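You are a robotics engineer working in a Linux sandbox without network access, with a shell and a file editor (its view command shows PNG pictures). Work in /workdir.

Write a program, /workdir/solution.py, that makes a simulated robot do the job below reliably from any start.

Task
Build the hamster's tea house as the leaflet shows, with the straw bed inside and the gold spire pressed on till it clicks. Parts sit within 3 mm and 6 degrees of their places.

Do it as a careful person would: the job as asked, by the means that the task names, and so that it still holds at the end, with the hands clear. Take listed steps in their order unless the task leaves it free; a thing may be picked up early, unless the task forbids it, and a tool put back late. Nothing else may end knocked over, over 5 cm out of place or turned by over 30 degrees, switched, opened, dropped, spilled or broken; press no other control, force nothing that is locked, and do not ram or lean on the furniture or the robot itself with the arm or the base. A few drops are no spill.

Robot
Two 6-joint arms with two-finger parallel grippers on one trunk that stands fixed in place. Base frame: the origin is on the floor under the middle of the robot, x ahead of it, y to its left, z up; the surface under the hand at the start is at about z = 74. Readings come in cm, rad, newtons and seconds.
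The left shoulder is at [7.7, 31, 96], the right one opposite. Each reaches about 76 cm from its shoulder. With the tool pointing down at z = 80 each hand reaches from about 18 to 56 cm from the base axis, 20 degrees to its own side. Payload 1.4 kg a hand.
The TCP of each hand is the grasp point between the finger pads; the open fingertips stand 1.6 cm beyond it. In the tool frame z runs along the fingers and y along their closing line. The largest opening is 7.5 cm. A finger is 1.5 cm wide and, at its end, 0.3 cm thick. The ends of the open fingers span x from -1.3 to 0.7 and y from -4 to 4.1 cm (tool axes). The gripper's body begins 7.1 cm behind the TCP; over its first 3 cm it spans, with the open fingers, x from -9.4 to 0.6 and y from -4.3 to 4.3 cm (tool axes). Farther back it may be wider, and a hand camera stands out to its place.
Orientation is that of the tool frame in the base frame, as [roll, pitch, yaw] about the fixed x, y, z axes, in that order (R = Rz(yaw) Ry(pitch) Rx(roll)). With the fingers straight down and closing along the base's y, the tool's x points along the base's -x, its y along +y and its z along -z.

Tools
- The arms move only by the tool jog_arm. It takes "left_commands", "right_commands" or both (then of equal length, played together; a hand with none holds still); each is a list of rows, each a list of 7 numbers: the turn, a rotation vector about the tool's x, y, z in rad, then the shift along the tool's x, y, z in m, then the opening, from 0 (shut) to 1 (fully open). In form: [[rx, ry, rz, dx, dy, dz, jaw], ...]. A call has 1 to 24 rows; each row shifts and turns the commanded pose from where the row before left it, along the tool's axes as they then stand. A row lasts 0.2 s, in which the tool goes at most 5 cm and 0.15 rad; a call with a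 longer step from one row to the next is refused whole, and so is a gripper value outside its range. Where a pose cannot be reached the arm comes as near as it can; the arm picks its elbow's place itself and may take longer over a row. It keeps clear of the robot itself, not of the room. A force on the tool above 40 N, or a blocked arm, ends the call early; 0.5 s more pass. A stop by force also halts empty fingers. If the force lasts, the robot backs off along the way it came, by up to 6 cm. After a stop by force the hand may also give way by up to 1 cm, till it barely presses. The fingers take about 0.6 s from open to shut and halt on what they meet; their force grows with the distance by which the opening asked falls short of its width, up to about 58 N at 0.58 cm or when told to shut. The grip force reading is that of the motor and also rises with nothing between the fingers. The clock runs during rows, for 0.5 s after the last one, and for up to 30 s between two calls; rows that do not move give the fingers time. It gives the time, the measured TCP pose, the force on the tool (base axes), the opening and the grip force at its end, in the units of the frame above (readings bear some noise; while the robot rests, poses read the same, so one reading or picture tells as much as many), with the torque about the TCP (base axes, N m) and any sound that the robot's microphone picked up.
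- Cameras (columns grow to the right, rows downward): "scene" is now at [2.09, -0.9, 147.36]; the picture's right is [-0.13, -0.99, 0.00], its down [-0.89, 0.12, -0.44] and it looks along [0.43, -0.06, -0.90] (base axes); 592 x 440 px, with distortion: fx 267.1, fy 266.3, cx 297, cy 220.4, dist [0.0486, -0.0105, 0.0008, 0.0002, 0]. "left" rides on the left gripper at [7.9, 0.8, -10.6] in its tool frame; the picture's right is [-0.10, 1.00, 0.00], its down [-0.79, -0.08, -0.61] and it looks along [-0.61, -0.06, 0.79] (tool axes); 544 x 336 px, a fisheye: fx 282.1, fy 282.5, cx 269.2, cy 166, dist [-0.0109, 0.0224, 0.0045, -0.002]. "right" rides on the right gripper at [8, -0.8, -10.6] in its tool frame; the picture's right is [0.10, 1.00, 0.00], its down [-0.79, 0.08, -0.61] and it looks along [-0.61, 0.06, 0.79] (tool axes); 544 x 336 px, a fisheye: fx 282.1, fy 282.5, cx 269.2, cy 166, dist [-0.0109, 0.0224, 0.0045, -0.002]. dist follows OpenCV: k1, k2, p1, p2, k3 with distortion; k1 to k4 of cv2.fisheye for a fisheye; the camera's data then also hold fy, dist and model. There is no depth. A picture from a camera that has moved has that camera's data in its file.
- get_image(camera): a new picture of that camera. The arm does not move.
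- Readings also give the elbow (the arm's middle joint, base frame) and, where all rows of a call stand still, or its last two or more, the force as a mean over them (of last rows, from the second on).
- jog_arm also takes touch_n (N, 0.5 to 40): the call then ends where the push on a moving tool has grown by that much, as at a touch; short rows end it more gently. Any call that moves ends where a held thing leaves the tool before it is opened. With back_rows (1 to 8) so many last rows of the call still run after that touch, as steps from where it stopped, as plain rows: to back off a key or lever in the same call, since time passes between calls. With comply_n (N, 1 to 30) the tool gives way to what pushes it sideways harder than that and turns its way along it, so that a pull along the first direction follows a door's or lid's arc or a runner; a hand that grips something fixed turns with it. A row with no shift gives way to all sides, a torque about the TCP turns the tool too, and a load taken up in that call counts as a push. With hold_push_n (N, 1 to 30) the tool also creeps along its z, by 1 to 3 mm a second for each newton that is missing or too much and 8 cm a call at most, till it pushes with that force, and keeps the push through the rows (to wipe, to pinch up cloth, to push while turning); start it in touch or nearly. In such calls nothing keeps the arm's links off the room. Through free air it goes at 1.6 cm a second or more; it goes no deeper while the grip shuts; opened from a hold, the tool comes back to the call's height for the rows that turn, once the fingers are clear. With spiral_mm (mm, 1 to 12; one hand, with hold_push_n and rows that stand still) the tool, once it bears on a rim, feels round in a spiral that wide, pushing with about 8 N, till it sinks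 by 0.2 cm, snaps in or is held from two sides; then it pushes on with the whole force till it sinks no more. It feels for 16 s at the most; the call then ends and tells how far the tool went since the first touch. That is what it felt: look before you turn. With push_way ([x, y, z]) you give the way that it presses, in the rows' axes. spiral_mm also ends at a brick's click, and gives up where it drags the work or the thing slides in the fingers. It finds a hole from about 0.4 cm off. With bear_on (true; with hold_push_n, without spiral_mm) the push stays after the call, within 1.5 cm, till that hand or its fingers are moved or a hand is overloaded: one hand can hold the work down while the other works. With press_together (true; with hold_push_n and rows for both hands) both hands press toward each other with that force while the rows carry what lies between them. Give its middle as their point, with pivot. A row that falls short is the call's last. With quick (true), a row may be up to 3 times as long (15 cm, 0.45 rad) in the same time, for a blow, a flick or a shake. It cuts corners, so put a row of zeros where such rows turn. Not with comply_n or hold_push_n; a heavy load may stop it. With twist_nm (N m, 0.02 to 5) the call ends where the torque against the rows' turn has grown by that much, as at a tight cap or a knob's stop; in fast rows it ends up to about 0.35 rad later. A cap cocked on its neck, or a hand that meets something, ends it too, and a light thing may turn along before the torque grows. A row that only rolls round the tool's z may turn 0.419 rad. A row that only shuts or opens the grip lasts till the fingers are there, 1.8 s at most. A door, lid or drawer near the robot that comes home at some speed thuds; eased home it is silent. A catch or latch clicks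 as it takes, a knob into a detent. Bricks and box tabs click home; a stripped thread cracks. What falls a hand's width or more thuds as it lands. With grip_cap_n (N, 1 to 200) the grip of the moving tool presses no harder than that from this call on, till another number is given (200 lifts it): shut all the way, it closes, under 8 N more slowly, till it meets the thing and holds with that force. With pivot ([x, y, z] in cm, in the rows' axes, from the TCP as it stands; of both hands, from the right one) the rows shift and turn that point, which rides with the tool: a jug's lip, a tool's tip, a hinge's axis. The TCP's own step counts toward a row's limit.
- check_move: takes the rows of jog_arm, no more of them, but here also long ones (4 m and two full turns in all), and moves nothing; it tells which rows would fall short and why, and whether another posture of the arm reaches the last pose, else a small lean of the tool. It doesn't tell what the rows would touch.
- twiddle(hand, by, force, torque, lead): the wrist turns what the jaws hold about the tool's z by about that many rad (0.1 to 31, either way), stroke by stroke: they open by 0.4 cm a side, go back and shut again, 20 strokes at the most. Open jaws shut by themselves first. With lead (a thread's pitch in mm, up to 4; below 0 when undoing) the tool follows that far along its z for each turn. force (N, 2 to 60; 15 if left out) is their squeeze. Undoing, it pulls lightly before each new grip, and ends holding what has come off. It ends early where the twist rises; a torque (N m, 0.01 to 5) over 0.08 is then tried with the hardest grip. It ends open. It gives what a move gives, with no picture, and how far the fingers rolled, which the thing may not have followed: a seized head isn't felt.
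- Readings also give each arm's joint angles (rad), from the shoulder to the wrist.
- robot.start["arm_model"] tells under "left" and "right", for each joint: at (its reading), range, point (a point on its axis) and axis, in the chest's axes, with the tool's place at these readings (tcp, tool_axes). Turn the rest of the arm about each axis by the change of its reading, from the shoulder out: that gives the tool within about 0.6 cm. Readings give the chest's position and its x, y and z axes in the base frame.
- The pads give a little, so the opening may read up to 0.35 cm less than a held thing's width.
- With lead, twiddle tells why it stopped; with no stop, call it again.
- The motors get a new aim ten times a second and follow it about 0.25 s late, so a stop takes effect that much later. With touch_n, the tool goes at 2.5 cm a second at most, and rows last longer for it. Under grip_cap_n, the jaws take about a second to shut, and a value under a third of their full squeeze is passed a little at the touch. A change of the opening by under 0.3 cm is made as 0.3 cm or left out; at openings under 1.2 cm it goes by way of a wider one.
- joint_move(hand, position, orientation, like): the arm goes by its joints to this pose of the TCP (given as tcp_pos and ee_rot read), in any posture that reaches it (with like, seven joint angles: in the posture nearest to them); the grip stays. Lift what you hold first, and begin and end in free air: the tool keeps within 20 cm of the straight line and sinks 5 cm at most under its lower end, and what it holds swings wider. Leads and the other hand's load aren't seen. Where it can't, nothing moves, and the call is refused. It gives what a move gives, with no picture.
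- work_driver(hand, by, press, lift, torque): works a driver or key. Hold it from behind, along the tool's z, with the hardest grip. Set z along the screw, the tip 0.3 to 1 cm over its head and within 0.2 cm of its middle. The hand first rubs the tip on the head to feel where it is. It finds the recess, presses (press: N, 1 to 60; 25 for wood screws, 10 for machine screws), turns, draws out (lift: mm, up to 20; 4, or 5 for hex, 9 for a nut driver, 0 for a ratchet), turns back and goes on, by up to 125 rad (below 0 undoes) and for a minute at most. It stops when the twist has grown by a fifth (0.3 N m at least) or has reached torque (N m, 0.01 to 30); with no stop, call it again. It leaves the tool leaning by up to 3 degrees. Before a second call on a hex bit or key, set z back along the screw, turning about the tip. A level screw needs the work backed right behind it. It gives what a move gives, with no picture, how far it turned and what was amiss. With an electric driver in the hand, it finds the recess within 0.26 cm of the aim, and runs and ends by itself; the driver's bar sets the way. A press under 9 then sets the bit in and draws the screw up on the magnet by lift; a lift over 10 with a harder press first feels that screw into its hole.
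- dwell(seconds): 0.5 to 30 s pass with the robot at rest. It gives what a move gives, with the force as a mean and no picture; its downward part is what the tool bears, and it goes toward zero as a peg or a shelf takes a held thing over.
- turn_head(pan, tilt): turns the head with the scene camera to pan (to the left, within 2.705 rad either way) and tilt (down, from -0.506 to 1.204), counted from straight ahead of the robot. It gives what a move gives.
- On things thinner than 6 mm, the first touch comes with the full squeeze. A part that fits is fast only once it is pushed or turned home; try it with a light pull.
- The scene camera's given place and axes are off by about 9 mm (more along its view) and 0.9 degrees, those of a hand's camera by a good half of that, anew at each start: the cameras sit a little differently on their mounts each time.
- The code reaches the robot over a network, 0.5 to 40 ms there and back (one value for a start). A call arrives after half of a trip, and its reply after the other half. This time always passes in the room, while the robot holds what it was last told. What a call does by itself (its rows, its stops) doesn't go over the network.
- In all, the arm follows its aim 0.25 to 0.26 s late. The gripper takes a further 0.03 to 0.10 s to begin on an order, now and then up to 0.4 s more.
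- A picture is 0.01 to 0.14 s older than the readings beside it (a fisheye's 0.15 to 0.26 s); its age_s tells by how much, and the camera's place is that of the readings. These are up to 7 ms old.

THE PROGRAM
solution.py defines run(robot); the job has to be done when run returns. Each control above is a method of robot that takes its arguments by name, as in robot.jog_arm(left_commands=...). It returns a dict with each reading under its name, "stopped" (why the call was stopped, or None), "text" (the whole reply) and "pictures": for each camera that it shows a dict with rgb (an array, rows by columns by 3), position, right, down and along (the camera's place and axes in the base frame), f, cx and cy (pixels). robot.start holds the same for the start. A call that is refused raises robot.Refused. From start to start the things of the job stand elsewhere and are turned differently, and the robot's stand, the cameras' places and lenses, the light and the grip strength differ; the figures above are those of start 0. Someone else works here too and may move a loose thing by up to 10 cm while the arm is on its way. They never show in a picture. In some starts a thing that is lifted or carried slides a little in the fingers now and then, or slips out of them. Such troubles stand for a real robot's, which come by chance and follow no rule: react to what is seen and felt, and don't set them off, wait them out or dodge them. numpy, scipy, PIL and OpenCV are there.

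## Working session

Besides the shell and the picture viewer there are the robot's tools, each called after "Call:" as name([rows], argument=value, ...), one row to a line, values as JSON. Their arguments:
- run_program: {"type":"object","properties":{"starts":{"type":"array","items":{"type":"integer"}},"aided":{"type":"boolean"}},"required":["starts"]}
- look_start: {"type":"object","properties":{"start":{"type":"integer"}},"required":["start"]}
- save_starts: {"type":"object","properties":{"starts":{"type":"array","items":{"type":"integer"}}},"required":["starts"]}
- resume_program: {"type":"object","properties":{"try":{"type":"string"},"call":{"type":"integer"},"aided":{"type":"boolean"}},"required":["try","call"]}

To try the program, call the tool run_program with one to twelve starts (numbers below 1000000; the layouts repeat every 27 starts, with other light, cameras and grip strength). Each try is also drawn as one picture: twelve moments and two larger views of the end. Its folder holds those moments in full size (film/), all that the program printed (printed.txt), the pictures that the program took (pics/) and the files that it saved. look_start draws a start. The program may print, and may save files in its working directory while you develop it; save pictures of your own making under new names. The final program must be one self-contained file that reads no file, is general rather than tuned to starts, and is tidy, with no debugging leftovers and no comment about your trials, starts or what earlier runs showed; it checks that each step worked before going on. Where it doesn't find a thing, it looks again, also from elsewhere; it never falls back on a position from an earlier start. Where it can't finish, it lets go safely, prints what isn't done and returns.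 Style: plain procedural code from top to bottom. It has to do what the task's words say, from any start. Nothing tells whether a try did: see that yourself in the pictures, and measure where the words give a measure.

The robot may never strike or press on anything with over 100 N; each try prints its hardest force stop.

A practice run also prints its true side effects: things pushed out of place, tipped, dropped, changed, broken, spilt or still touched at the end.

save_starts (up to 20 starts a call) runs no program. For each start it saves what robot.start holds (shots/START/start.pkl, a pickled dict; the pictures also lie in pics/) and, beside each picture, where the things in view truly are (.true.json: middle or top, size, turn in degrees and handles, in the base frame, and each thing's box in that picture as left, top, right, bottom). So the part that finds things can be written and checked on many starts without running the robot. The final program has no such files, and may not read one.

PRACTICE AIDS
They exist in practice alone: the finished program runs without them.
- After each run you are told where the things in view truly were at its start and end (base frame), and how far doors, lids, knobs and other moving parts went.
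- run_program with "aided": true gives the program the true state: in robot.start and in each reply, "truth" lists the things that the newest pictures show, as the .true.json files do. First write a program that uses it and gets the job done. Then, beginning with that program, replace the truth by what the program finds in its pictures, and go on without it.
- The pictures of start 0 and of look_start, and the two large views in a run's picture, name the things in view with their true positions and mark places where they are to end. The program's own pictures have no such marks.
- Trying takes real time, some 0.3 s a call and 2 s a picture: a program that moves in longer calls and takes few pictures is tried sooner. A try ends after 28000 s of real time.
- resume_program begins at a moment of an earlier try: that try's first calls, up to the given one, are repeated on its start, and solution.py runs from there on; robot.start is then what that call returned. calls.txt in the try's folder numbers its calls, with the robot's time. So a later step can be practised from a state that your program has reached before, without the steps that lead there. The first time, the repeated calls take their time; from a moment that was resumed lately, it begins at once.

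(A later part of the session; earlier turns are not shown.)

```bash
cd /workdir && sed -n 78,96p src/p5_plan.py; cat src/p6_see.py
```

```text
def glide(arm, goal, speed=1.5):
    if not follow(arm, paced(straight(arm, world(arm['tool']), goal), speed)):
        raise Trouble('the arm was stopped')


def raised(arm, pose, height):
    """Joint readings from a pose up to a height. Where the arm is too short for that, the tool leans outward."""
    path, lean = [], 0.0
    out = unit((pose[1] - arm['foot'] - arm['fault'][6:9]) * [1, 1, 0])
    for z in np.linspace(pose[1][2], max(height, pose[1][2]), int(max(height - pose[1][2], 0) / 1.5) + 2):
        while True:
            q, spare = joints_for(arm, (rotm(np.cross(out, Z) * lean) @ pose[0], np.r_[pose[1][:2], z]))
            if spare > 0.6 or lean > 0.7 or not path:
                break
            lean += 0.04
        path.append(np.clip(q, Q_LOW + 0.03, Q_HIGH - 0.03))
    return path
# ---------------------------------------------------------------- looking

MAT_COLOUR = np.array([82, 105, 85.0])


def make_view(picture, camera, parent):
    """A picture on a camera's node, scaled so that the lit mat has its usual colour."""
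    rgb = picture['rgb'].astype(np.float32)
    soft = cv2.GaussianBlur(rgb, (0, 0), 1.5)[::2, ::2].reshape(-1, 3)
    warm, blue = np.log((soft[:, [0, 2]] + 8) / (soft[:, [1]] + 8)).T
    mat = soft[(warm < -0.1) & (np.abs(blue + 0.2) < 0.25) & (soft[:, 1] > 28)]
    if len(mat) > 600:
        S['gain'][camera] = MAT_COLOUR / np.median(mat[mat[:, 1] >= np.median(mat[:, 1])], axis=0)
    rgb *= S['gain'].get(camera, 1)
    lens, maps = {key: picture.get(key) for key in ('f', 'fy', 'cx', 'cy', 'dist', 'model')}, colour_maps(rgb)
    if S['parts']['spire'][0]['parent'] is not None:  # the spire mirrors the fingers that hold it
        maps[GOLD] = np.maximum(maps[GOLD], maps[HAND])
    return dict(node(parent=parent), lens=lens, rgb=rgb, maps=maps)


def take_view(camera, parent):
    return make_view(S['robot'].get_image(camera=camera)['pictures'][camera], camera, parent)


def sights():
    """All that can be seen or can hide something."""
    return S['things'] + S['room'][:1] + [piece for arm in S['arms'] for piece in arm['fingers'] + arm['body']]


def landmarks():
    return [thing for thing in S['things'] if thing['fixed']]


def share_met(lines, things, wanted):
    """The share of these things' outlines that lay on edges of the pictures."""
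    if lines is None:
        return 0.0
    numbers = [k for k, thing in enumerate(things) if any(thing is w for w in wanted)]
    mine = np.isin(lines['number'], numbers) & lines['clear']
    return lines['met'][mine].sum() / (mine.sum() + 3)


def calibrate(arm, views):
    """Finds how the camera sits on its hand, from the fingers' outlines. Tells how well they fit."""
    eye, pieces = arm['eye'], arm['fingers'] + arm['body']
    R, t, best = eye['R'], eye['t'], (-1, None)
    for offset in [(0, 0, 0)] + [(x, y, z) for x, y in ((0, 0), (0, 0.6), (0, -0.6), (0.6, 0), (-0.6, 0)) for z in (0.9, -0.9)]:
        eye['R'], eye['t'] = R, t + R @ offset
        loosen(eye, leeway(0.45, 0.6), eye['t'])
        lines = fit([(view, pieces, arm['fingers']) for view in views], [eye], 24)
        share = share_met(lines, pieces, pieces)
        log('mount', arm['name'], offset, share, eye['t'] - t, rotv(eye['R'] @ R.T) * 57)  #D
        if share > best[0]:
            best = share, dict(eye)
        if share > 0.78:
            break
    eye.update(best[1])
    snap(views, lines, 'mount')  #D
    return best[0]


def fit_widening(mover, views, wanted, spread, pivot, reach, spacing, widths=(1, 1.6, 2.5, 4)):
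    """Moves a thing, or a camera's carrier, till the wanted things fit the pictures, searching wider while they fit poorly."""
    things, start, best = sights(), (mover['R'], mover['t']), (-1, None)
    for wider in widths:
        mover['R'], mover['t'] = start
        loosen(mover, wider * spread, pivot)
        share = share_met(fit([(view, things, wanted) for view in views], [mover], min(int(wider * reach), 70), spacing), things, wanted)
        log('    widen', len(wanted), wider, reach, share, mover['step'])  #D
        if share > best[0] + 0.07:
            best = share, dict(mover)
        if share > 0.6:
            break
    mover.update(best[1])
    return best[0]


def find_board(picture):
    """The board's pose in the robot's frame, from a picture of the scene camera, whose node is put in place too."""
    camera = S['scene']
    camera['R'], camera['t'] = read = camera_pose(picture)
    view = make_view(picture, 'scene', camera)
    flat = np.stack(np.meshgrid(np.arange(0, 100, 0.5), np.arange(-90, 90, 0.5), [MAT_HEIGHT]), -1)[:, :, 0]
    most = 0
    for yaw in np.radians(np.arange(-20, 21, 2)):
        pixels = project(view, flat @ rz(yaw).T)
        green = lookup(view['maps'][GREEN], pixels) * inside(view, pixels)
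        green = cv2.GaussianBlur(cv2.blur(green, (int(4 * MAT[0]), int(4 * MAT[1]))), (0, 0), 2)
        if green.max() > most:
            most, board = green.max(), (rz(yaw), rz(yaw) @ flat.reshape(-1, 3)[green.argmax()])
    if most < 0.2:
        return None
    camera['R'], camera['t'] = chain(undo(board), read)
    share = fit_widening(camera, [view], landmarks(), leeway(1.2, 1.2), np.zeros(3), 8, 5)
    log('board', most, share, show(board))  #D
    R, t = chain(read, undo(world(camera)))
    sight = t - read[1]
    return (rz(rotv(R)[2]), t + sight * (MAT_HEIGHT - t[2]) / sight[2]) if share > 0.35 else None


def scene_view():
    view = take_view('scene', S['scene'])
    fit([(view, sights(), landmarks())], [loosen(S['scene'], leeway(0.1, 0.1), np.zeros(3))], 4)
    return view


def find_leaflet(view):
    """The space to keep out of behind the mat: the leaflet's if that shows, else all where it might stand."""
    leaflet = node(t=(19.5, 0, TABLE_TOP), model=LEAFLET)
    things = sights() + [leaflet]
    lines = fit([(view, things, [leaflet])], [loosen(leaflet, leeway((3, 5, 0.01), (0.1, 0.1, 8)), leaflet['t'])], 40, 3)
    log('leaflet', share_met(lines, things, [leaflet]), show(world(leaflet)))  #D
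    if share_met(lines, things, [leaflet]) > 0.35:
        return node(*world(leaflet), leaflet_space(22.5))
    return node(t=(15.5, 0, TABLE_TOP), model=leaflet_space(36))


def hand_view(arm):
    """A picture from a hand at rest, with the hand fitted to the landmarks."""
    view = take_view(arm['name'], arm['eye'])
    spread = np.linalg.cholesky(uncertainty(arm)[2])
    blur = view['lens']['f'] * (np.linalg.norm(spread[:3]) / 25 + np.linalg.norm(spread[3:]))
    view['share'] = fit_widening(arm['tool'], [view], landmarks(), spread, arm['tool']['t'], np.clip(1.5 * blur, 8, 50), 5)
    return view


def look(arms, part=None, spread=None, pivot=None, reach=12):
    """Finds where these hands truly are, and fits a part within its spread. Gives the views and how well the part fits."""
    rest(arms[0], 3)
    views, things, share = [hand_view(arm) for arm in arms], sights(), 0.0
    free, wanted = [arm['tool'] for arm in arms], [mark for mark in landmarks() if mark is not part]
    if part is not None:
        fit_widening(part, views, [part], spread, pivot, reach, 3, (1, 2.5))
        free, wanted = free + [part], wanted + [part]
    lines = fit([(view, things, wanted) for view in views], free, 4, 3.5)
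    snap(views, lines)  #D
    if part is not None:
        share = share_met(lines, things, [part])
    log('look', [(a['name'], round(v['share'], 2), difference(world(a['tool']), tool_pose(a, a['q'])) * [1, 1, 1, 57, 57, 57]) for a, v in zip(arms, views)])  #D
    if part is not None: log('  part', part['kind']['name'], share, part['prior'][3] @ part['step'] * [1, 1, 1, 57, 57, 57], show(world(part)))  #D
    for arm, view in zip(arms, views):
        if view['share'] > 0.3:
            learn(arm)
    return views, share


# ---------------------------------------------------------------- finding loose parts

def middle_of(part):
    R, t = world(part)
    return t + R @ part['kind']['middle']


def ground(centre, radius, things):
    """A function that gives the height of the surface under points near the centre."""
    steps = np.arange(-radius, radius + 0.2, 0.2)
    eye = np.r_[centre[:2], 600]
    rays = np.stack(np.meshgrid(steps, steps, [-600], indexing='ij'), -1).reshape(-1, 3)
    rays /= np.linalg.norm(rays, axis=1)[:, None]
    heights = np.maximum(600 + cast(things, eye, rays)[0] * rays[:, 2], TABLE_TOP).reshape(len(steps), -1)
    return lambda points: heights[tuple(np.clip(np.round((points[:, :2] - centre[:2] + radius) / 0.2), 0, len(steps) - 1).astype(int).T)]


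def stray_colour(view, sort, things):
    """A map of the pixels in the part's own colour that no known thing accounts for."""
    own = view['maps'][sort['colour']]
    pixels = np.stack(np.meshgrid(np.arange(0, own.shape[1], 2), np.arange(0, own.shape[0], 2)), -1)
    colour = cast(things, world(view)[1], rays_of(view, pixels.reshape(-1, 2)))[1].reshape(pixels.shape[:2])
    alike = (sort['colour'], HAND, STRAW if sort is SPIRE else HAND)
    known = cv2.dilate(np.isin(colour, alike).astype(np.uint8), np.ones((3, 3), np.uint8))
    return own * (1 - cv2.resize(known, own.shape[::-1], interpolation=cv2.INTER_NEAREST))


def likely_places(view, sort, stray, count):
    """Places on the table where the stray colour gathers in a patch of the part's size."""
    flat = np.stack(np.meshgrid(np.arange(-21, 24, 0.25), np.arange(-56, 52, 0.25), [0.5 * sort['middle'][2]]), -1)[:, :, 0]
    pixels = project(view, flat)
    plan = lookup(stray, pixels) * inside(view, pixels, 0)
    size = sort['radius'] / 0.25
    patch = cv2.GaussianBlur(plan, (0, 0), 0.4 * size) - 0.7 * cv2.GaussianBlur(plan, (0, 0), size)
    places = []
    while len(places) < count and patch.max() > 0.04:
        places.append(flat.reshape(-1, 3)[patch.argmax()])
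        patch[np.linalg.norm(flat - places[-1], axis=2) < 1.2 * sort['radius']] = 0
    return places


def patch_of(view, sort, stray, place, things):
    """A grid of pixels round a place, with their rays, their colours and how far known things let them see."""
    eye = world(view)[1]
    half = 1.5 * sort['radius'] * view['lens']['f'] / np.linalg.norm(place - eye)
    pixels = project(view, place) + np.stack(np.meshgrid(*[np.linspace(-half, half, 30)] * 2), -1)
    rays, seen = rays_of(view, pixels.reshape(-1, 2)), inside(view, pixels, 0).ravel()
    return dict(eye=eye, rays=rays[seen], far=cast(things, eye, rays[seen])[0], stray=lookup(stray, pixels).ravel()[seen],
                maps=np.array([lookup(one, pixels).ravel()[seen] for one in view['maps']]))


def overlap(patch, part):
    """How well the part's colours cover those of a patch (0 to 1), and the shift that would centre them."""
    far, colour, _, _ = cast([part], patch['eye'], patch['rays'])
    shown = far < patch['far'] + 0.3
    tinted = np.flatnonzero(shown & (colour != ANY))
    own = shown & (colour == part['kind']['colour'])
    if not own.any() or patch['stray'].sum() < 1:
        return 0.0, np.zeros(3)
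    rays = np.array([patch['stray'] @ patch['rays'], patch['rays'][own].sum(0)])
    ends = rays * (middle_of(part) - patch['eye'])[2] / rays[:, 2:]
    return patch['maps'][colour[tinted], tinted].sum() / (len(tinted) + patch['stray'][~own].sum()), ends[0] - ends[1]


def lay(part, R, middle, under, downhill):
    """Lays a part, turned so, on the surface under its middle; over a step it leans till it lies lowest."""
    sort, lowest = part['kind'], np.inf
    for lean in np.arange(0, 0.75 if downhill.any() else 0.01, 0.07):
        leaned = rotm(np.cross(Z, downhill) * lean) @ R
        points = (sort['sole'] - sort['middle']) @ leaned.T + middle
        rise = (under(points) - points[:, 2]).max()
        if rise < lowest - 0.03:
            lowest, part['R'], part['t'] = rise, leaned, middle - leaned @ sort['middle'] + rise * Z


def resting_spread(part, shift, turn):
    """A part that lies level can only slide and swivel; one that leans over a step is less sure."""
    up = Z @ world(part)[0]
    level = min(abs(degrees_between(up, Z) - degrees_between(Z @ face, Z)) for face, _ in part['kind']['rests']) < 2.5
    return leeway((shift, shift, 0.04 if level else 0.2), (0.7, 0.7, turn) if level else (4, 4, turn))


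def guesses(patch, part, place, things):
    """The best matching ways for the part to rest near a place. A spire may lie close beside a step as well as over it."""
    sort, best = part['kind'], []
    under = ground(place, 2 * sort['radius'] + 1, things)
    ring = lathe((0.8 * sort['radius'], 0))
    heights = under(place + ring)
    surfaces = [(under, -unit(heights @ ring) * (np.linalg.norm(heights @ ring) > sort['radius']))]
    if sort is SPIRE and np.ptp(heights) > 0.5:
        surfaces.append((lambda points: heights.min(), np.zeros(3)))
    for surface, downhill in surfaces:
        for face, turns in sort['rests']:
            found = []
            for yaw in np.arange(0, 2 * np.pi / turns - 0.01, np.pi / 12):
                middle = place
                for _ in range(3):
                    lay(part, rz(yaw) @ face, middle, surface, downhill)
                    match, shift = overlap(patch, part)
                    found.append((match, part['R'], part['t']))
                    middle = middle + shift * min(1, 0.5 * sort['radius'] / (np.linalg.norm(shift) + 1e-6))
                found[-3:] = [max(found[-3:], key=lambda guess: guess[0])]
            best += sorted(found, key=lambda guess: -guess[0])[:max(4 // len(sort['rests']), 2)]
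    return sorted(best, key=lambda guess: -guess[0])


def find_in(view, part):
    """Looks for a part all over a picture and leaves it at the best match, or as it was if that is nearly as good.
    Tells how good the match is (0 to 1)."""
    sort, things = part['kind'], [thing for thing in sights() if thing is not part]
    solid = [thing for thing in S['things'] if thing is not part and thing['parent'] is None]
    stray, before = stray_colour(view, sort, things), dict(part)
    best = 0.0, part['R'], part['t']
    for place in likely_places(view, sort, stray, 3):
        patch = patch_of(view, sort, stray, place, things)
        tries = [(overlap(patch, before)[0], *world(before))] + guesses(patch, part, place, solid)
        for number, (first, part['R'], part['t']) in enumerate(tries):
            if first > 0.2 and first > 0.6 * best[0]:
                loosen(part, resting_spread(part, 0.5, 8), middle_of(part))
                reach = int(np.clip(view['lens']['f'] / np.linalg.norm(place - patch['eye']), 6, 16))
                lines = fit([(view, things + [part], [part])], [part], reach, 2.5)
                merit = (overlap(patch, part)[0] + share_met(lines, things + [part], [part])) / 2 + 0.05 * (number == 0)
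                log('    guess', sort['name'], place, first, merit, show(world(part)))  #D
                if merit > best[0]:
                    best = merit, part['R'], part['t']
    merit, part['R'], part['t'] = best
    if sort is STOREY:  # its ends look alike: the top is where it was before, or else where toppling off the mat takes it
        outward = unit(part['t'] - np.clip(part['t'], (4 - MAT[0], 4 - MAT[1], -9), (MAT[0] - 4, MAT[1] - 4, 9)))
        if part['R'][:, 2] @ (before['R'][:, 2] + 0.5 * outward) < 0:
            part['R'], part['t'] = chain(world(part), (DOWN, 2 * sort['middle']))
    log('find', sort['name'], merit, show(world(part)))  #D
    return merit
```

```bash
cd /workdir && cat src/p7_pick.py src/p8_place.py
```

```text
# ---------------------------------------------------------------- picking up

def spot(view, part, least=0.4):
    """Takes a part's place from a picture, if it shows there."""
    before = part['R'], part['t']
    if find_in(view, part) > least:
        part['fixed'], part['lost'] = False, False
        return True
    part['R'], part['t'] = before
    return False


def glance(part, point, again=True):
    """Looks for a part with the camera of a hand that can see this point of the table; one that shows only at the
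    picture's side gets a second look."""
    for arm in sorted(free_arms(), key=lambda arm: -arm['side'] * point[1]):
        pose = viewpoint(arm, point + lathe((2, 0.5), n=6), obstacles(part), (24, 28, 33), (75, 60, 45))
        if pose is not None and route(arm, pose) is not None:
            travel(arm, pose)
            set_jaws(arm, 7.5)
            if not spot(look([arm])[0][0], part, 0.45):
                return False
            return not again or np.linalg.norm(middle_of(part) - point) < 7 or glance(part, middle_of(part), False)
    return False


def locate(part):
    """Finds a part anew: the head's camera gives a hint, and the hands' cameras search the table from there."""
    for arm in S['arms']:
        park(arm)
    hint = middle_of(part)
    if spot(scene_view(), part, 0.15) and glance(part, middle_of(part)):
        return
    points = [np.array([x, y, 0.0]) for x in (-12, 11) for y in (-42, -26, -9, 9, 26, 42)]
    for point in [hint * [1, 1, 0]] + sorted(points, key=lambda point: np.linalg.norm(point - hint)):
        if glance(part, point):
            return
    part['lost'] = True
    raise Trouble('the %s is nowhere to be seen' % part['kind']['name'])


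def hidden(view, part):
    """Whether other things keep most of a part from a camera."""
    return len(outline(view, sights(), [part])['point']) < 0.25 * len(outline(view, [part], [part])['point'])


def recheck(arm, part, thorough):
    """Looks at a part from the hand over it, and all round it if it is not quite there. Tells whether its place is known."""
    if part['fixed']:
        views, share = look([arm], part, leeway((0.08, 0.15, 0.03), (1, 3, 2)), part['t'] + 0.5 * Z)
        return share > 0.3 or spot(views[0], part)
    views, share = look([arm], part, resting_spread(part, 0.3, 4), middle_of(part))
    if share > 0.5 and not thorough or hidden(views[0], part):
        return not thorough
    return spot(views[0], part) or share > 0.35


def nearest_turn(part, hold, pose):
    """Renames the part's like sides so that the hold comes nearest to a pose of the tool. Gives the hold's pose."""
    turns = part['kind']['turns']
    part['R'] = max((part['R'] @ rz(2 * np.pi * k / turns) for k in range(turns)), key=lambda R: np.trace(R @ hold[0] @ pose[0].T))
    return chain(world(part), hold)


def lift_neighbour(part, seats):
    """Where a part in its holder is in the way of a loose part, one hand holds it aside. Gives the other hand's grip."""
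    waiting = [thing for thing in S['things'][2:] if thing['fixed'] and not thing['built']]
    for neighbour in waiting if not part['fixed'] and len(free_arms()) == 2 else ():
        home = world(neighbour)
        if np.linalg.norm(home[1] - part['t']) < 14:
            neighbour['t'] = home[1] - 50 * Z
            plan, neighbour['t'] = plan_move(part, seats, 1), home[1]
            if plan is not None:
                neighbour.update(arms=[other(plan['arm'])], holder=seats_at(neighbour['kind'], home, 1.0))
                try:
                    park(pick(neighbour, neighbour['holder']))
                finally:
                    del neighbour['arms']
                return plan
    return None


def approach(part, seats):
    """Brings a hand close over the part and looks, till the part lies as the grip was planned for."""
    for attempt in range(6):
        if part['lost'] or not (attempt or part['fixed'] or any_grip(part)):
            locate(part)
        plan = plan_move(part, seats, 2) or plan_draw(part) or lift_neighbour(part, seats)
        if plan is None:
            part['lost'] = not part['fixed']
            raise Trouble('there is no way to grip the ' + part['kind']['name'])
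        arm, planned = plan['arm'], chain(world(part), plan['hold'])
        log('plan', arm['name'], plan['cost'], 'open', plan['opening'], 'lean', degrees_between(planned[0][:, 2], -Z), show(planned), 'to', show(plan['seat']), plan['seat'][2:])  #D
        part['failures'].append((arm, planned[0]))
        set_jaws(arm, plan['opening'])
        travel(arm, lifted(planned, 4))
        for close in (False, True):
            part['lost'] = not recheck(arm, part, attempt == 0 and not close)
            pose = nearest_turn(part, plan['hold'], planned)
            moved = difference(pose, planned, FINGER_END * Z)
            if part['lost'] or np.linalg.norm(moved[:3]) > 0.7 or np.linalg.norm(moved[3:]) > 0.15:
                break
            if close:
                return plan
            glide(arm, lifted(pose, 1.8), 1.0)
        if attempt == 0 or not part['lost']:
            part['failures'].pop()
    raise Trouble('the %s does not lie still' % part['kind']['name'])


def grasp(part, plan):
    """Goes down on the part and shuts the fingers, which square it up between them."""
    arm, goal = plan['arm'], chain(world(part), plan['hold'])
    trim(arm, lifted(goal, 1.5), FINGER_END * Z, (0.15, 0.5, 2, 2))
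    glide(arm, lifted(goal, 0.4), 0.7)
    trim(arm, goal, FINGER_END * Z, (0.1, 0.1, 1.5, 1.5))
    log('grasp miss', difference(goal, world(arm['tool']), FINGER_END * Z))  #D
    arm['width'] = plan['width']
    set_jaws(arm, 0, grip_cap_n=20 if part['kind'] is BED else 35)
    log('gap', arm['gap'], 'force', S['reply'][arm['name'] + '_grip_force'])  #D
    if not holding(arm):
        raise Trouble('the fingers have missed the ' + part['kind']['name'])
    part['from'] = (*world(part), part['fixed'])
    attach(part, arm['tool'])
    point = part['R'] @ plan['point'] + part['t']
    part['R'] = rotm(np.cross(part['R'] @ plan['hold'][0][:, 1], Y)) @ part['R']
    part['t'] = point * [1, 0, 1] - part['R'] @ plan['point']
    arm['held'], arm['bound'], part['fixed'] = part, plan['seat'], False


def draw_out(part, plan):
    """Sets the fingertips to a part and draws it a little way."""
    arm, pose, tips = plan['arm'], chain(world(part), plan['hold']), FINGER_END * Z
    trim(arm, lifted(pose, 1.2), tips, (0.07, 0.2, 2, 2))
    trim(arm, lifted(pose, 0.7), tips, (0.1, 0.1, 2, 2))
    trim(arm, lifted(pose, 0.3), tips, (0.07, 0.07, 2, 2))
    trim(arm, pose, tips, (0.12, 0.05, 3, 3), 5)
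    log('astride', difference(pose, world(arm['tool']), tips), S['reply'][arm['name'] + '_contact_force'])  #D
    S['robot'].get_image(camera=arm['name'])  #D
    for share in np.linspace(0, 1, 7)[1:] ** 1.5:
        trim(arm, drawn(pose, share * plan['way']), tips, (0.08 + 0.15 * share, 0.08, 3, 3), 4)
        log('drawn', difference(pose, world(arm['tool']), tips), S['reply'][arm['name'] + '_contact_force'])  #D
        S['robot'].get_image(camera=arm['name'])  #D
    rest(arm)
    glide(arm, lifted(world(arm['tool']), 4), 0.5)
    part['t'], part['failures'] = part['t'] + 0.7 * plan['way'], []
    part['lost'] = not recheck(arm, part, True)


def pick(part, seats):
    """Takes a part up. Gives the arm, which is bound for one of the seats or for a place on the way."""
    for _ in range(4):
        plan = approach(part, seats)
        if 'way' not in plan:
            grasp(part, plan)
            glide(plan['arm'], lifted(world(plan['arm']['tool']), 3.5), 0.5)
            return plan['arm']
        draw_out(part, plan)
    raise Trouble('the %s cannot be drawn clear' % part['kind']['name'])


# ---------------------------------------------------------------- putting in place

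SHOULDER = np.eye(6)[1]
STIFFNESS = np.array([80, 80, 80, 10, 10, 10]) * 100.0  # N cm per rad


def over(arm, seat, height=0.0):
    """The tool's pose that has the held part at this height over the seat."""
    return chain(lifted(seat, height), undo((arm['held']['R'], arm['held']['t'])))


def lead_point(arm):
    """The point of the held part that meets the seat first, in the tool's frame."""
    return arm['held']['R'] @ arm['held']['kind']['entry'] + arm['held']['t']


def height_over(arm, seat):
    return -difference(over(arm, seat), world(arm['tool']), lead_point(arm))[2]


def seat_for(arm, seats):
    """The seat that is easiest to reach with the part as it is held, or None."""
    part = arm['held']
    costs = [strain(arm, over(arm, seat), seat[2] + HOVER) + 0.8 * seat[3] for seat in seats]
    for k in np.argsort(costs)[:40]:
        there = node(*seats[k][:2], part['model'])
        if costs[k] < np.inf and finger_room(arm, over(arm, seats[k]), there, arm['width'], obstacles(part))[0] < np.inf:
            return seats[k]
    return None


def watch(arm, seat):
    """Brings the other hand to where its camera sees the held part go into the seat, across the holder's own view."""
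    part, watcher = arm['held'], other(arm)
    sort = part['kind']
    if watcher['held'] is not None:
        return [arm]
    poses = [over(arm, seat, height) for height in (0, seat[2] + HOVER)]
    entry = seat[1] + sort['entry'] + seat[2] * Z
    points = entry + np.array([[x, y, z] for x in SIGNS for y in SIGNS for z in (0.3, 1.5)]) * [sort['span'], sort['span'], 1]
    pose = viewpoint(watcher, points, obstacles(part) + arm['fingers'] + arm['body'], (24, 28, 33, 39), (35, 25, 45, 55, 15),
                     entry - world(arm['eye'])[1], [joints_for(arm, pose)[0] for pose in poses])
    log('watch', pose and show(pose))  #D
    if pose is None:
        return [arm]
    travel(watcher, pose)
    if watcher['gap'] < 6:
        set_jaws(watcher, 7.5)
    return [arm, watcher]


def look_at_load(arms, scale):
    """Finds how the part sits between the pads, where it may have slid or swivelled."""
    part = arms[0]['held']
    spread = leeway((0.2, 0.04, 0.2), (0.8, 4, 3 if part['kind'] is TOP_ROOF else 0.8))
    return look(arms, part, scale * spread, Z, 4 + 8 * scale)[0]


def on_arc(arm, seat, height):
    """The tool's pose at a height over a seat's mouth, on the arc by which the shoulder alone lowers the part into it."""
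    q = joints_for(arm, over(arm, seat, seat[2] - 0.05))[0]
    rate = difference(tool_pose(arm, q + 1e-3 * SHOULDER), tool_pose(arm, q), lead_point(arm))[2] * 1e3
    return tool_pose(arm, q + (height + 0.05) / rate * SHOULDER)


def line_up(arms, seat, height, coarse):
    """Brings the held part to a height over its seat's mouth, as the cameras see it."""
    arm = arms[0]
    slack = np.array([0.09 if coarse else 0.06, 0.2, 1.0, np.clip(4 / arm['held']['kind']['span'], 0.6, 2)])
    for turn in range(6):
        goal, point = over(arm, seat, seat[2] + height) if coarse else on_arc(arm, seat, height), lead_point(arm)
        log('line up', coarse, turn, difference(goal, world(arm['tool']), point) * [1, 1, 1, 57, 57, 57])  #D
        if turn and not joint_step(arm, goal, point, 1.5 * slack).any():
            return
        if turn == 0 and height_over(arm, seat) > seat[2] + height + 1:
            glide(arm, lifted(goal, 0.3), 0.8)
        trim(arm, goal, point, slack * [1, 1, 1.3, 1] if turn else slack * [1.6, 1, 0.7, 1])
        look_at_load(arms, 0.4)


def lower(arm, seat):
    """Lets the held part down, by small taps till it has entered the seat and then with a light push.
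    Gives the height at which it has come to rest."""
    point, stick = lead_point(arm), arm['stick'].copy()
    stalled, least = 0, np.inf
    while stalled < 6:
        height = height_over(arm, seat)
        stalled, least = stalled + 1 if height > least - 0.03 else 0, min(least, height)
        log('  lower', height, difference(over(arm, seat), world(arm['tool']), point) * [1, 1, 1, 57, 57, 57], 'F', S['reply'][arm['name'] + '_contact_force'])  #D
        if height < 0.03:
            break
        if height > seat[2] - 0.25:
            tap(arm, joint_step(arm, on_arc(arm, seat, height - seat[2] - 0.14), point, (0.12, 0.05, 2, 2)))
        else:
            goal = over(arm, seat, max(height - (0.35 if height > seat[2] - 0.8 or height < 1 else 0.8), -0.15))
            nudge(arm, joint_step(arm, goal, point, (0.15, 0.1, 1.5, 1.5)), 2.0)
    arm['stick'] = stick
    return height


def clicked():
    return 'snap' in S['heard'] or 'click' in S['heard']


def unhand(arm):
    """Opens the fingers where they are."""
    part, arm['held'] = arm['held'], None
    rest(arm)
    if part is not None:
        attach(part, None)
    set_jaws(arm, max(arm['gap'], arm['width']) + 1.2)


def grip_higher(arm):
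    """Shifts the fingers up a part that stands in its seat, if they reach so low that they would bear on its base."""
    part = arm['held']
    R, t = world(part)
    lowest = ((hand_points(arm, arm['q'], arm['gap'])[0] - t) @ R[:, 2]).min()
    log('lowest', lowest)  #D
    if lowest < 0.2:
        unhand(arm)
        trim(arm, lifted(world(arm['tool']), 0.55 - lowest), FINGER_END * Z, (0.08, 0.1, 2, 2))
        attach(part, arm['tool'])
        arm['held'] = part
        set_jaws(arm, 0)


def press(arm, seat):
    """Pushes the held part straight down, harder and harder. Tells whether it has clicked."""
    if not clicked():
        grip_higher(arm)
    for force in range(4, 28, 2):
        give = -force * joint_slopes(arm, lead_point(arm))[2] / STIFFNESS
        if clicked() or not command(arm, [arm['motor'] + give + np.clip(give, -FRICTION, FRICTION)] * 2):
            break
        log('  press', force, height_over(arm, seat), difference(over(arm, seat), world(arm['tool']), lead_point(arm)) * [1, 1, 1, 57, 57, 57], 'F', S['reply'][arm['name'] + '_contact_force'], clicked())  #D
    rest(arm)
    return clicked()


def insert(arms, seat):
    """Lines the held part up and lowers it. Where it catches on the rim, it is lifted and tried a little to the side."""
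    arm, S['heard'], mouth = arms[0], '', seat[2]
    pins = arm['held']['kind']['pins'] * (mouth > 1)
    for aside in [np.zeros(3)] * 2 + list(lathe((0.1, 0), n=6)[[0, 3, 1, 4, 2, 5]]):
        aimed = (seat[0], seat[1] + aside, mouth, seat[3])
        if pins:
            line_up(arms, aimed, pins + 0.4, True)
        line_up(arms, aimed, 0.45, False)
        lower(arm, aimed)
        look_at_load(arms, 0.4)
        height = height_over(arm, seat)
        log('lowered', height, difference(seat, world(arm['held'])) * [1, 1, 1, 57, 57, 57])  #D
        if press(arm, seat) if arm['held']['kind'] is SPIRE and height < seat[2] - 0.12 else height < max(0.18, 0.1 * seat[2]):
            return
        mouth = np.clip(height, seat[2], seat[2] + 0.3)
        glide(arm, lifted(world(arm['tool']), max(mouth + pins + 1 - height, 0.5)), 0.5)
        anchor(arm)
        look_at_load(arms, 1)
    raise Trouble('the %s does not go in' % arm['held']['kind']['name'])


def let_go(arm):
    unhand(arm)
    glide(arm, lifted(world(arm['tool']), 4), 0.8)


def set_down(arm, seat):
    """Puts the held part on the mat."""
    part = arm['held']
    look_at_load([arm], 1)
    glide(arm, over(arm, seat, 0.8), 0.8)
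    trim(arm, over(arm, seat, 0.5), lead_point(arm), (0.3, 0.2, 1.5, 3))
    lower(arm, seat)
    let_go(arm)
    if not recheck(arm, part, True):
        raise Trouble('the %s has rolled away' % part['kind']['name'])


def sits(arms, part, seat):
    """Whether the cameras see a part in its place, and not stuck on its way down."""
    home = part['R'], part['t'] = lifted(seat, -seat[3])
    views, share = look(arms, part, leeway(0.1, 1.2), home[1])
    for height in np.arange(seat[3], 0.3, -0.4):
        best, part['R'], part['t'] = dict(part), *lifted(home, height)
        stuck = fit_widening(part, views, [part], leeway(0.12, 1.2), part['t'], 6, 3, (1,))
        log('  stuck at', height, stuck, part['t'][2] - home[1][2])  #D
        if stuck > share + 0.1:
            share = stuck
        else:
            part.update(best)
    miss = difference(home, world(part))
    log('placed', share, miss * [1, 1, 1, 57, 57, 57])  #D
    part['fixed'] = share > 0.2
    return share > 0.2 and np.linalg.norm(miss[:3]) < 0.28 and np.degrees(np.linalg.norm(miss[3:])) < 4


def place(arm, seat, base):
    """Takes the held part to a seat, which is on the board or on a base, and sees that it stays there."""
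    part = arm['held']
    travel(arm, over(arm, seat, seat[2] + HOVER))
    if not seat[2]:
        return set_down(arm, seat)
    arms = watch(arm, seat)
    views = look_at_load(arms, 1)
    if base is not None:
        on_base = chain(undo(world(base)), seat)
        fit_widening(base, views, [base], leeway((0.1, 0.1, 0.05), (0.5, 0.5, 1)), base['t'], 6, 3, (1,))
        seat = (*chain(world(base), on_base), *seat[2:])
    insert(arms, seat)
    let_go(arm)
    if not sits(arms, part, seat):
        glide(arm, lifted(world(arm['tool']), 3), 1.5)
        if not sits(arms, part, seat):
            raise Trouble('the %s has not stayed in its place' % part['kind']['name'])
```

```bash
cd /workdir && cat src/p9_job.py src/dev.py build.py ed.py
```

```text
# ---------------------------------------------------------------- the job

def new_part(sort, at=None):
    """A part in its holder, or one that has yet to be found."""
    part = node(t=(0, 0, -50) if at is None else at, model=sort['model'])
    part.update(kind=sort, fixed=at is not None, lost=at is None, built=False, failures=[])
    S['things'].append(part)
    return part


def set_board(board):
    """Takes the board's pose in the robot's frame into each arm's faults."""
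    R, t = undo(board)
    for arm in S['arms']:
        arm['fault'][0], arm['fault'][6:9] = rotv(R)[2], R @ arm['foot'] + t - arm['foot']
    take_readings(S['reply'])


def set_up(robot):
    S.update(robot=robot, reply=robot.start, heard='', gain={}, scene=node(), room=[node(model=TABLE), node(model=ROOM_WALL)],
             arms=[new_arm(robot.start, 'left', 1), new_arm(robot.start, 'right', -1)],
             things=[dict(node(model=model), fixed=True) for model in (board_model(), floor_model())])
    S['parts'] = dict(
        bed=[new_part(BED)], posts=[new_part(POST, at) for at in POST_HOLDERS],
        paper=[new_part(LONG_WALL, PAPER_HOLDER)], doorway=[new_part(LONG_WALL, DOOR_HOLDER)],
        windows=[new_part(SHORT_WALL, at) for at in WINDOW_HOLDERS], railings=[new_part(RAIL, at) for at in RAIL_HOLDERS],
        wide_roof=[new_part(WIDE_ROOF)], storey=[new_part(STOREY)], top_roof=[new_part(TOP_ROOF)], spire=[new_part(SPIRE)])
    set_board((np.eye(3), np.array([45, 0, MAT_HEIGHT])))


def survey():
    """Finds the board, tells the hands where they are, and notes where the loose parts lie."""
    first = [make_view(S['robot'].start['pictures'][arm['name']], arm['name'], arm['eye']) for arm in S['arms']]
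    for arm in S['arms']:
        anchor(arm)
        set_jaws(arm, 7.5)
        if not follow(arm, paced(straight(arm, world(arm['tool']), parked(arm)), 3.5)):
            raise Trouble('the %s arm was stopped' % arm['name'])
    for pan, tilt in ((0, 1.05), (0.3, 0.9), (-0.3, 0.9), (0, 0.7)):
        S['robot'].turn_head(pan=pan, tilt=tilt)
        S['robot'].dwell(seconds=0.5)
        board = find_board(S['robot'].get_image(camera='scene')['pictures']['scene'])
        if board is not None:
            break
    else:
        raise Trouble('the mat with the kit is not to be seen')
    set_board(board)
    view = scene_view()
    S['room'].append(find_leaflet(view))
    for name in ('wide_roof', 'top_roof', 'storey', 'bed', 'spire'):
        spot(view, S['parts'][name][0])
    snap([view], outline(view, sights(), S['things'], 3), 'scene')  #D
    for arm, start_view in zip(S['arms'], first):
        travel(arm, viewpoint(arm, np.array([[0, 4 * arm['side'], DECK]]), [], (32, 35), (70, 60, 50)))
        rest(arm, 3)
        calibrate(arm, [start_view, take_view(arm['name'], arm['eye'])])
        if look([arm])[0][0]['share'] < 0.3:
            raise Trouble('the %s hand does not recognise the board' % arm['name'])
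        park(arm)


def steps():
    """The leaflet's steps: a part, what it goes on (the board if nothing is named), its turn and place on that, and how deep."""
    parts = S['parts']
    todo = [(parts['bed'][0], None, 0, (MIDDLE, 0, DECK), 0.3)]
    todo += [(post, None, 0, at, 1.0) for post, at in zip(parts['posts'], POST_HOLES)]
    todo += [(wall, None, np.pi / 2, (MIDDLE, y, DECK), 7.2) for wall, y in zip(parts['windows'], (-SIDE, SIDE))]
    todo += [(parts['doorway'][0], None, 0, (FRONT, 0, DECK), 7.2), (parts['paper'][0], None, 0, (BACK, 0, DECK), 7.2)]
    todo += [(rail, None, 0, (VERANDA, y, 0.2), 1.0) for rail, y in zip(parts['railings'], (5, -5))]
    return todo + [(parts['wide_roof'][0], None, 0, (MIDDLE, 0, DECK + 6.55), 1.0),
                   (parts['storey'][0], parts['wide_roof'][0], 0, (0, 0, 1.2), 1.7),
                   (parts['top_roof'][0], parts['storey'][0], 0, (0, 0, 2.8), 0.8),
                   (parts['spire'][0], parts['top_roof'][0], 0, (0, 0, 4.2), 0.9)]


def resting_places(part):
    return [seat for _, seats in stations(part) for seat in seats]


def recover():
    """After a step has gone wrong: draws the hands up, and gives up a part that is no longer between the fingers."""
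    for arm in S['arms']:
        part = arm['held']
        if part is not None and holding(arm):
            glide(arm, lifted(world(arm['tool']), 2), 0.8)
        elif part is not None or arm['jaw'] == 0:
            let_go(arm)
            if part is not None and np.linalg.norm((part['t'] - part['from'][1])[:2]) < 1:
                part['R'], part['t'], part['fixed'] = part['from']
            elif part is not None:
                (part['R'], part['t']), part['lost'] = on_mat(part['kind'], part['R'], part['t'] * [1, 1, 0]), True


def bring(part, seats, base=None):
    """Brings a part to one of the seats, by way of others where it has to be gripped anew."""
    setbacks = 0
    for _ in range(14):
        try:
            arm = next((arm for arm in S['arms'] if arm['held'] is part), None)
            if arm is None:
                arm = pick(part, seats)
            else:
                look_at_load([arm], 1)
                seat = None if setbacks in (3, 6) else seat_for(arm, seats)
                arm['bound'] = seat or seat_for(arm, resting_places(part)) or arm['bound']
            arrived = any(arm['bound'] is seat for seat in seats)
            place(arm, arm['bound'], base if arrived else None)
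            part['failures'], aside = [], other(arm)['held']
            if aside is not None:
                bring(aside, aside['holder'])
            if arrived:
                return
        except Trouble as trouble:
            log('TROUBLE', trouble)  #D
            setbacks += 1
            if setbacks > 7:
                raise
            recover()
    raise Trouble('the %s cannot be brought to its place' % part['kind']['name'])


def lay_down(arm):
    """Lets go of a part safely: in a holder or on a free spot if one can be reached, else on what lies under it."""
    part = arm['held']
    seat = seat_for(arm, resting_places(part))
    try:
        if seat is not None:
            place(arm, seat, None)
    except Trouble:
        recover()
    if arm['held'] is not None:
        R, t = world(part)
        points = part['kind']['skin'] @ R.T + t
        air = (points[:, 2] - ground(t, 2 * part['kind']['radius'], obstacles(part))(points)).min()
        glide(arm, lifted(world(arm['tool']), 0.2 - air), 0.8)
        let_go(arm)


def empty_hands():
    for arm in S['arms']:
        if arm['held'] is not None:
            lay_down(arm)


def clear_the_way(part, later):
    """Moves a loose part to a free place now, if the house, the mat or the later parts will be in the way of gripping it."""
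    try:
        if part['lost'] or part['kind'] is SPIRE:
            locate(part)
        things, S['things'] = S['things'], S['things'][:2] + [node(model=HOUSE)] + later
        hemmed_in = any_grip(part, 16) is None
        S['things'] = things
        log('hemmed in', part['kind']['name'], hemmed_in)  #D
        if hemmed_in and resting_places(part):
            bring(part, resting_places(part))
    except Trouble as trouble:
        print('Left for later:', trouble)
        recover()
        empty_hands()


def install(part, base, yaw, at, depth):
    """A wall is let go before it is quite down. It slides the rest of the way, and only if it runs in both grooves."""
    pose = chain(world(base or node()), (rz(yaw), np.array(at, float)))
    drops = (2, 3, 4.5) if depth > 5 else (0,)
    bring(part, [seat for drop in drops for seat in seats_at(part['kind'], pose, depth, drop)], base)
    part['built'] = True


def withdraw():
    """Leaves both hands empty and clear of the work."""
    for action in (recover, empty_hands, lambda: park(S['arms'][0]), lambda: park(S['arms'][1])):
        try:
            action()
        except (Trouble, S['robot'].Refused) as trouble:
            print('While withdrawing:', trouble)


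def run(robot):
    robot = Recorder(robot)  #D
    cv2.setNumThreads(1)
    set_up(robot)
    try:
        survey()
        checkpoint('surveyed')  #D
        late = [step[0] for step in steps()[-3:]]
        for k in (2, 1, 0):
            clear_the_way(late[k], late[k + 1:])
        for step in steps():
            S['next'] = sum(step[0]['built'] for step in steps()); checkpoint('step %d %s' % (S['next'], step[0]['kind']['name']))  #D
            install(*step)
        print('The tea house is built.')
    except (Trouble, robot.Refused) as trouble:
        log(traceback.format_exc())  #D
        print('Stopped: %s. Not in place: %s.' % (trouble, ', '.join(step[0]['kind']['name'] for step in steps() if not step[0]['built'])))
    withdraw()
    view = scene_view(); snap([view], outline(view, sights(), S['things'], 3), 'end'); checkpoint('end')  #D


# ---- development aids (never in the final file)
import time, pickle, io, base64, os, traceback
np.set_printoptions(precision=2, suppress=True, linewidth=200)
DEV = dict(n=0, rec=[], t=0, t0=time.time(), cpu0=time.process_time(), out=None, snaps=True, dir='.')
def log(*a):
    if DEV['out'] is None: DEV['out'] = open(os.path.join(DEV['dir'], 'log.txt'), 'w')
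    DEV['out'].write('[%d] ' % DEV['n'] + ' '.join('%.2f' % x if isinstance(x, (float, np.floating)) else str(x) for x in a) + '\n'); DEV['out'].flush()
def _names():
    out = {}
    for k, v in globals().items():
        if k.isupper() and k not in ('S', 'DEV'):
                out[k] = v
                if 'model' in v: out[k + '.model'] = v['model']
            elif isinstance(v, list) and v and isinstance(v[0], dict):
                for i, w in enumerate(v): out['%s.%d' % (k, i)] = w
    return out
def dumps(x):
    ids = {id(v): k for k, v in _names().items()}
    class P(pickle.Pickler):
        def persistent_id(s, o): return ids.get(id(o))
    b = io.BytesIO(); P(b).dump(x); return b.getvalue()
def loads(b):
    names = _names()
    class U(pickle.Unpickler):
        def persistent_load(s, k): return names[k]
    return U(io.BytesIO(b)).load()
def slim(r):
    r = {k: v for k, v in r.items() if k not in ('arm_model',)}
    r['pictures'] = {c: {k: v for k, v in p.items() if k != 'rgb'} for c, p in (r.get('pictures') or {}).items()}
    return r
def checkpoint(label):
    log('=====', label, 'robot t', DEV['t'], 'real', time.time() - DEV['t0'], 'cpu', time.process_time() - DEV['cpu0'])
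    if DEV['snaps']:
        st = {k: v for k, v in S.items() if k not in ('robot', 'views')}; st['reply'] = slim(st['reply'])
        open(os.path.join(DEV['dir'], 'ck_%04d.pkl' % DEV['n']), 'wb').write(dumps(st))
        flush()
def flush():
    if DEV.get('looks'): pickle.dump(DEV['looks'], open(os.path.join(DEV['dir'], 'looks.pkl'), 'wb'))
    if DEV['rec']: pickle.dump(DEV['rec'], open(os.path.join(DEV['dir'], 'rec.pkl'), 'wb'))
class Recorder:
    def __init__(s, robot):
        s.r = robot; s.start = robot.start; s.Refused = robot.Refused
        DEV['rec'].append((DEV['n'], 'start', {}, slim(robot.start)))
    def __getattr__(s, name):
        def call(**k):
            DEV['n'] += 1
            if time.time() - DEV['t0'] > DEV.get('limit', 3300): raise TimeoutError('dev limit')
            try: r = getattr(s.r, name)(**k)
            except s.Refused as e:
                DEV['rec'].append((DEV['n'], name, k, str(e))); log('REFUSED', name, e); raise
            DEV['rec'].append((DEV['n'], name, k, slim(r))); DEV['t'] = r.get('t', DEV['t'])
            if r.get('truth'): DEV['truth'] = r['truth']
            return r
        return call
def overlay(view, lines, job=0, sc=2):
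    im = cv2.resize(np.clip(view['rgb'], 0, 255).astype('u1')[..., ::-1], None, fx=sc, fy=sc, interpolation=cv2.INTER_CUBIC)
    if lines is not None:
        for i in np.flatnonzero(lines['job'] == job) if 'job' in lines else range(len(lines['pixel'])):
            p = (lines['pixel'][i] + .5) * sc - .5
            c = (255, 255, 0) if 'met' not in lines else (0, 255, 0) if lines['met'][i] else (255, 0, 255) if lines['clear'][i] else (255, 100, 0)
            cv2.circle(im, (int(round(p[0] * 16)), int(round(p[1] * 16))), 14, c, -1, cv2.LINE_AA, 4)
    return im[::-1, ::-1].copy() if view['lens']['model'] == 'fisheye' else im
def snap(views, lines, label=''):
    if DEV['snaps']:
        DEV.setdefault('looks', []).append((DEV['n'], [world(v) for v in views], [(t['kind']['name'] if 'kind' in t else '', *world(t), t['parent'] is not None) for t in sights()], dict(S['gain'])))
        for j, v in enumerate(views):
            cv2.imwrite(os.path.join(DEV['dir'], 'o_%04d_%s%d.jpg' % (DEV['n'], label, j)), overlay(v, lines, j), [1, 80])
def show(pose):
    return 't %s r %s' % (pose[1].round(2), np.degrees(rotv(pose[0])).round(1))
"""build.py [final] | [resume RUN CALL] [extra files]: makes solution.py from src/"""
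import glob,sys,re,base64
def source(final=False,extra=()):
    out=[]
    for f in sorted(glob.glob('/workdir/src/p*.py')):
        s=open(f).read()
        if final: s=''.join(l for l in s.splitlines(True) if not l.rstrip().endswith('#D'))
        out.append(s.rstrip('\n')+'\n\n\n')
        if not final and 'p1_' in f: out.append(open('/workdir/src/dev.py').read()+'\n\n')
    for f in extra: out.append(open(f).read()+'\n\n')
    return ''.join(out).rstrip('\n')+'\n'
if __name__=='__main__':
    a=sys.argv[1:]
    if a[:1]==['final']: s=source(True)
    elif a[:1]==['resume']:
        ck=glob.glob('runs/%s*/ck_%04d.pkl'%(a[1],int(a[2])))[0]
        s=source(False,a[3:])+"\nDEV['resume'] = %r; DEV['n'] = %d\n"%(base64.b64encode(open(ck,'rb').read()),int(a[2]))
    else: s=source(False,a)
    open('solution.py','w').write(s); compile(s,'solution.py','exec'); print(len(s.splitlines()),'lines')
def edit(name):
    import glob
    return E(glob.glob('/workdir/src/%s*.py'%name)[0])
class E:
    def __init__(s,p): s.p=p; s.s=open(p).read()
    def sub(s,a,b):
        assert s.s.count(a)==1,(s.s.count(a),a); s.s=s.s.replace(a,b); return s.save()
    def span(s,a,b,new):
        i=s.s.index(a); j=s.s.index(b,i+1) if b else len(s.s); s.s=s.s[:i]+new+s.s[j:]; return s.save()
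    def func(s,name,new):
        import re
        m=re.search(r'^def %s\(.*?(?=^\S|\Z)'%name,s.s,re.S|re.M) if False else None
        i=s.s.index('def %s('%name); lines=s.s[i:].split('\n'); k=1
        while k<len(lines) and (lines[k]=='' or lines[k][0]==' '): k+=1
        s.s=s.s[:i]+(new.strip('\n')+'\n\n\n' if new else '')+'\n'.join(lines[k:]); return s.save()
    def save(s): open(s.p,'w').write(s.s); return s
```

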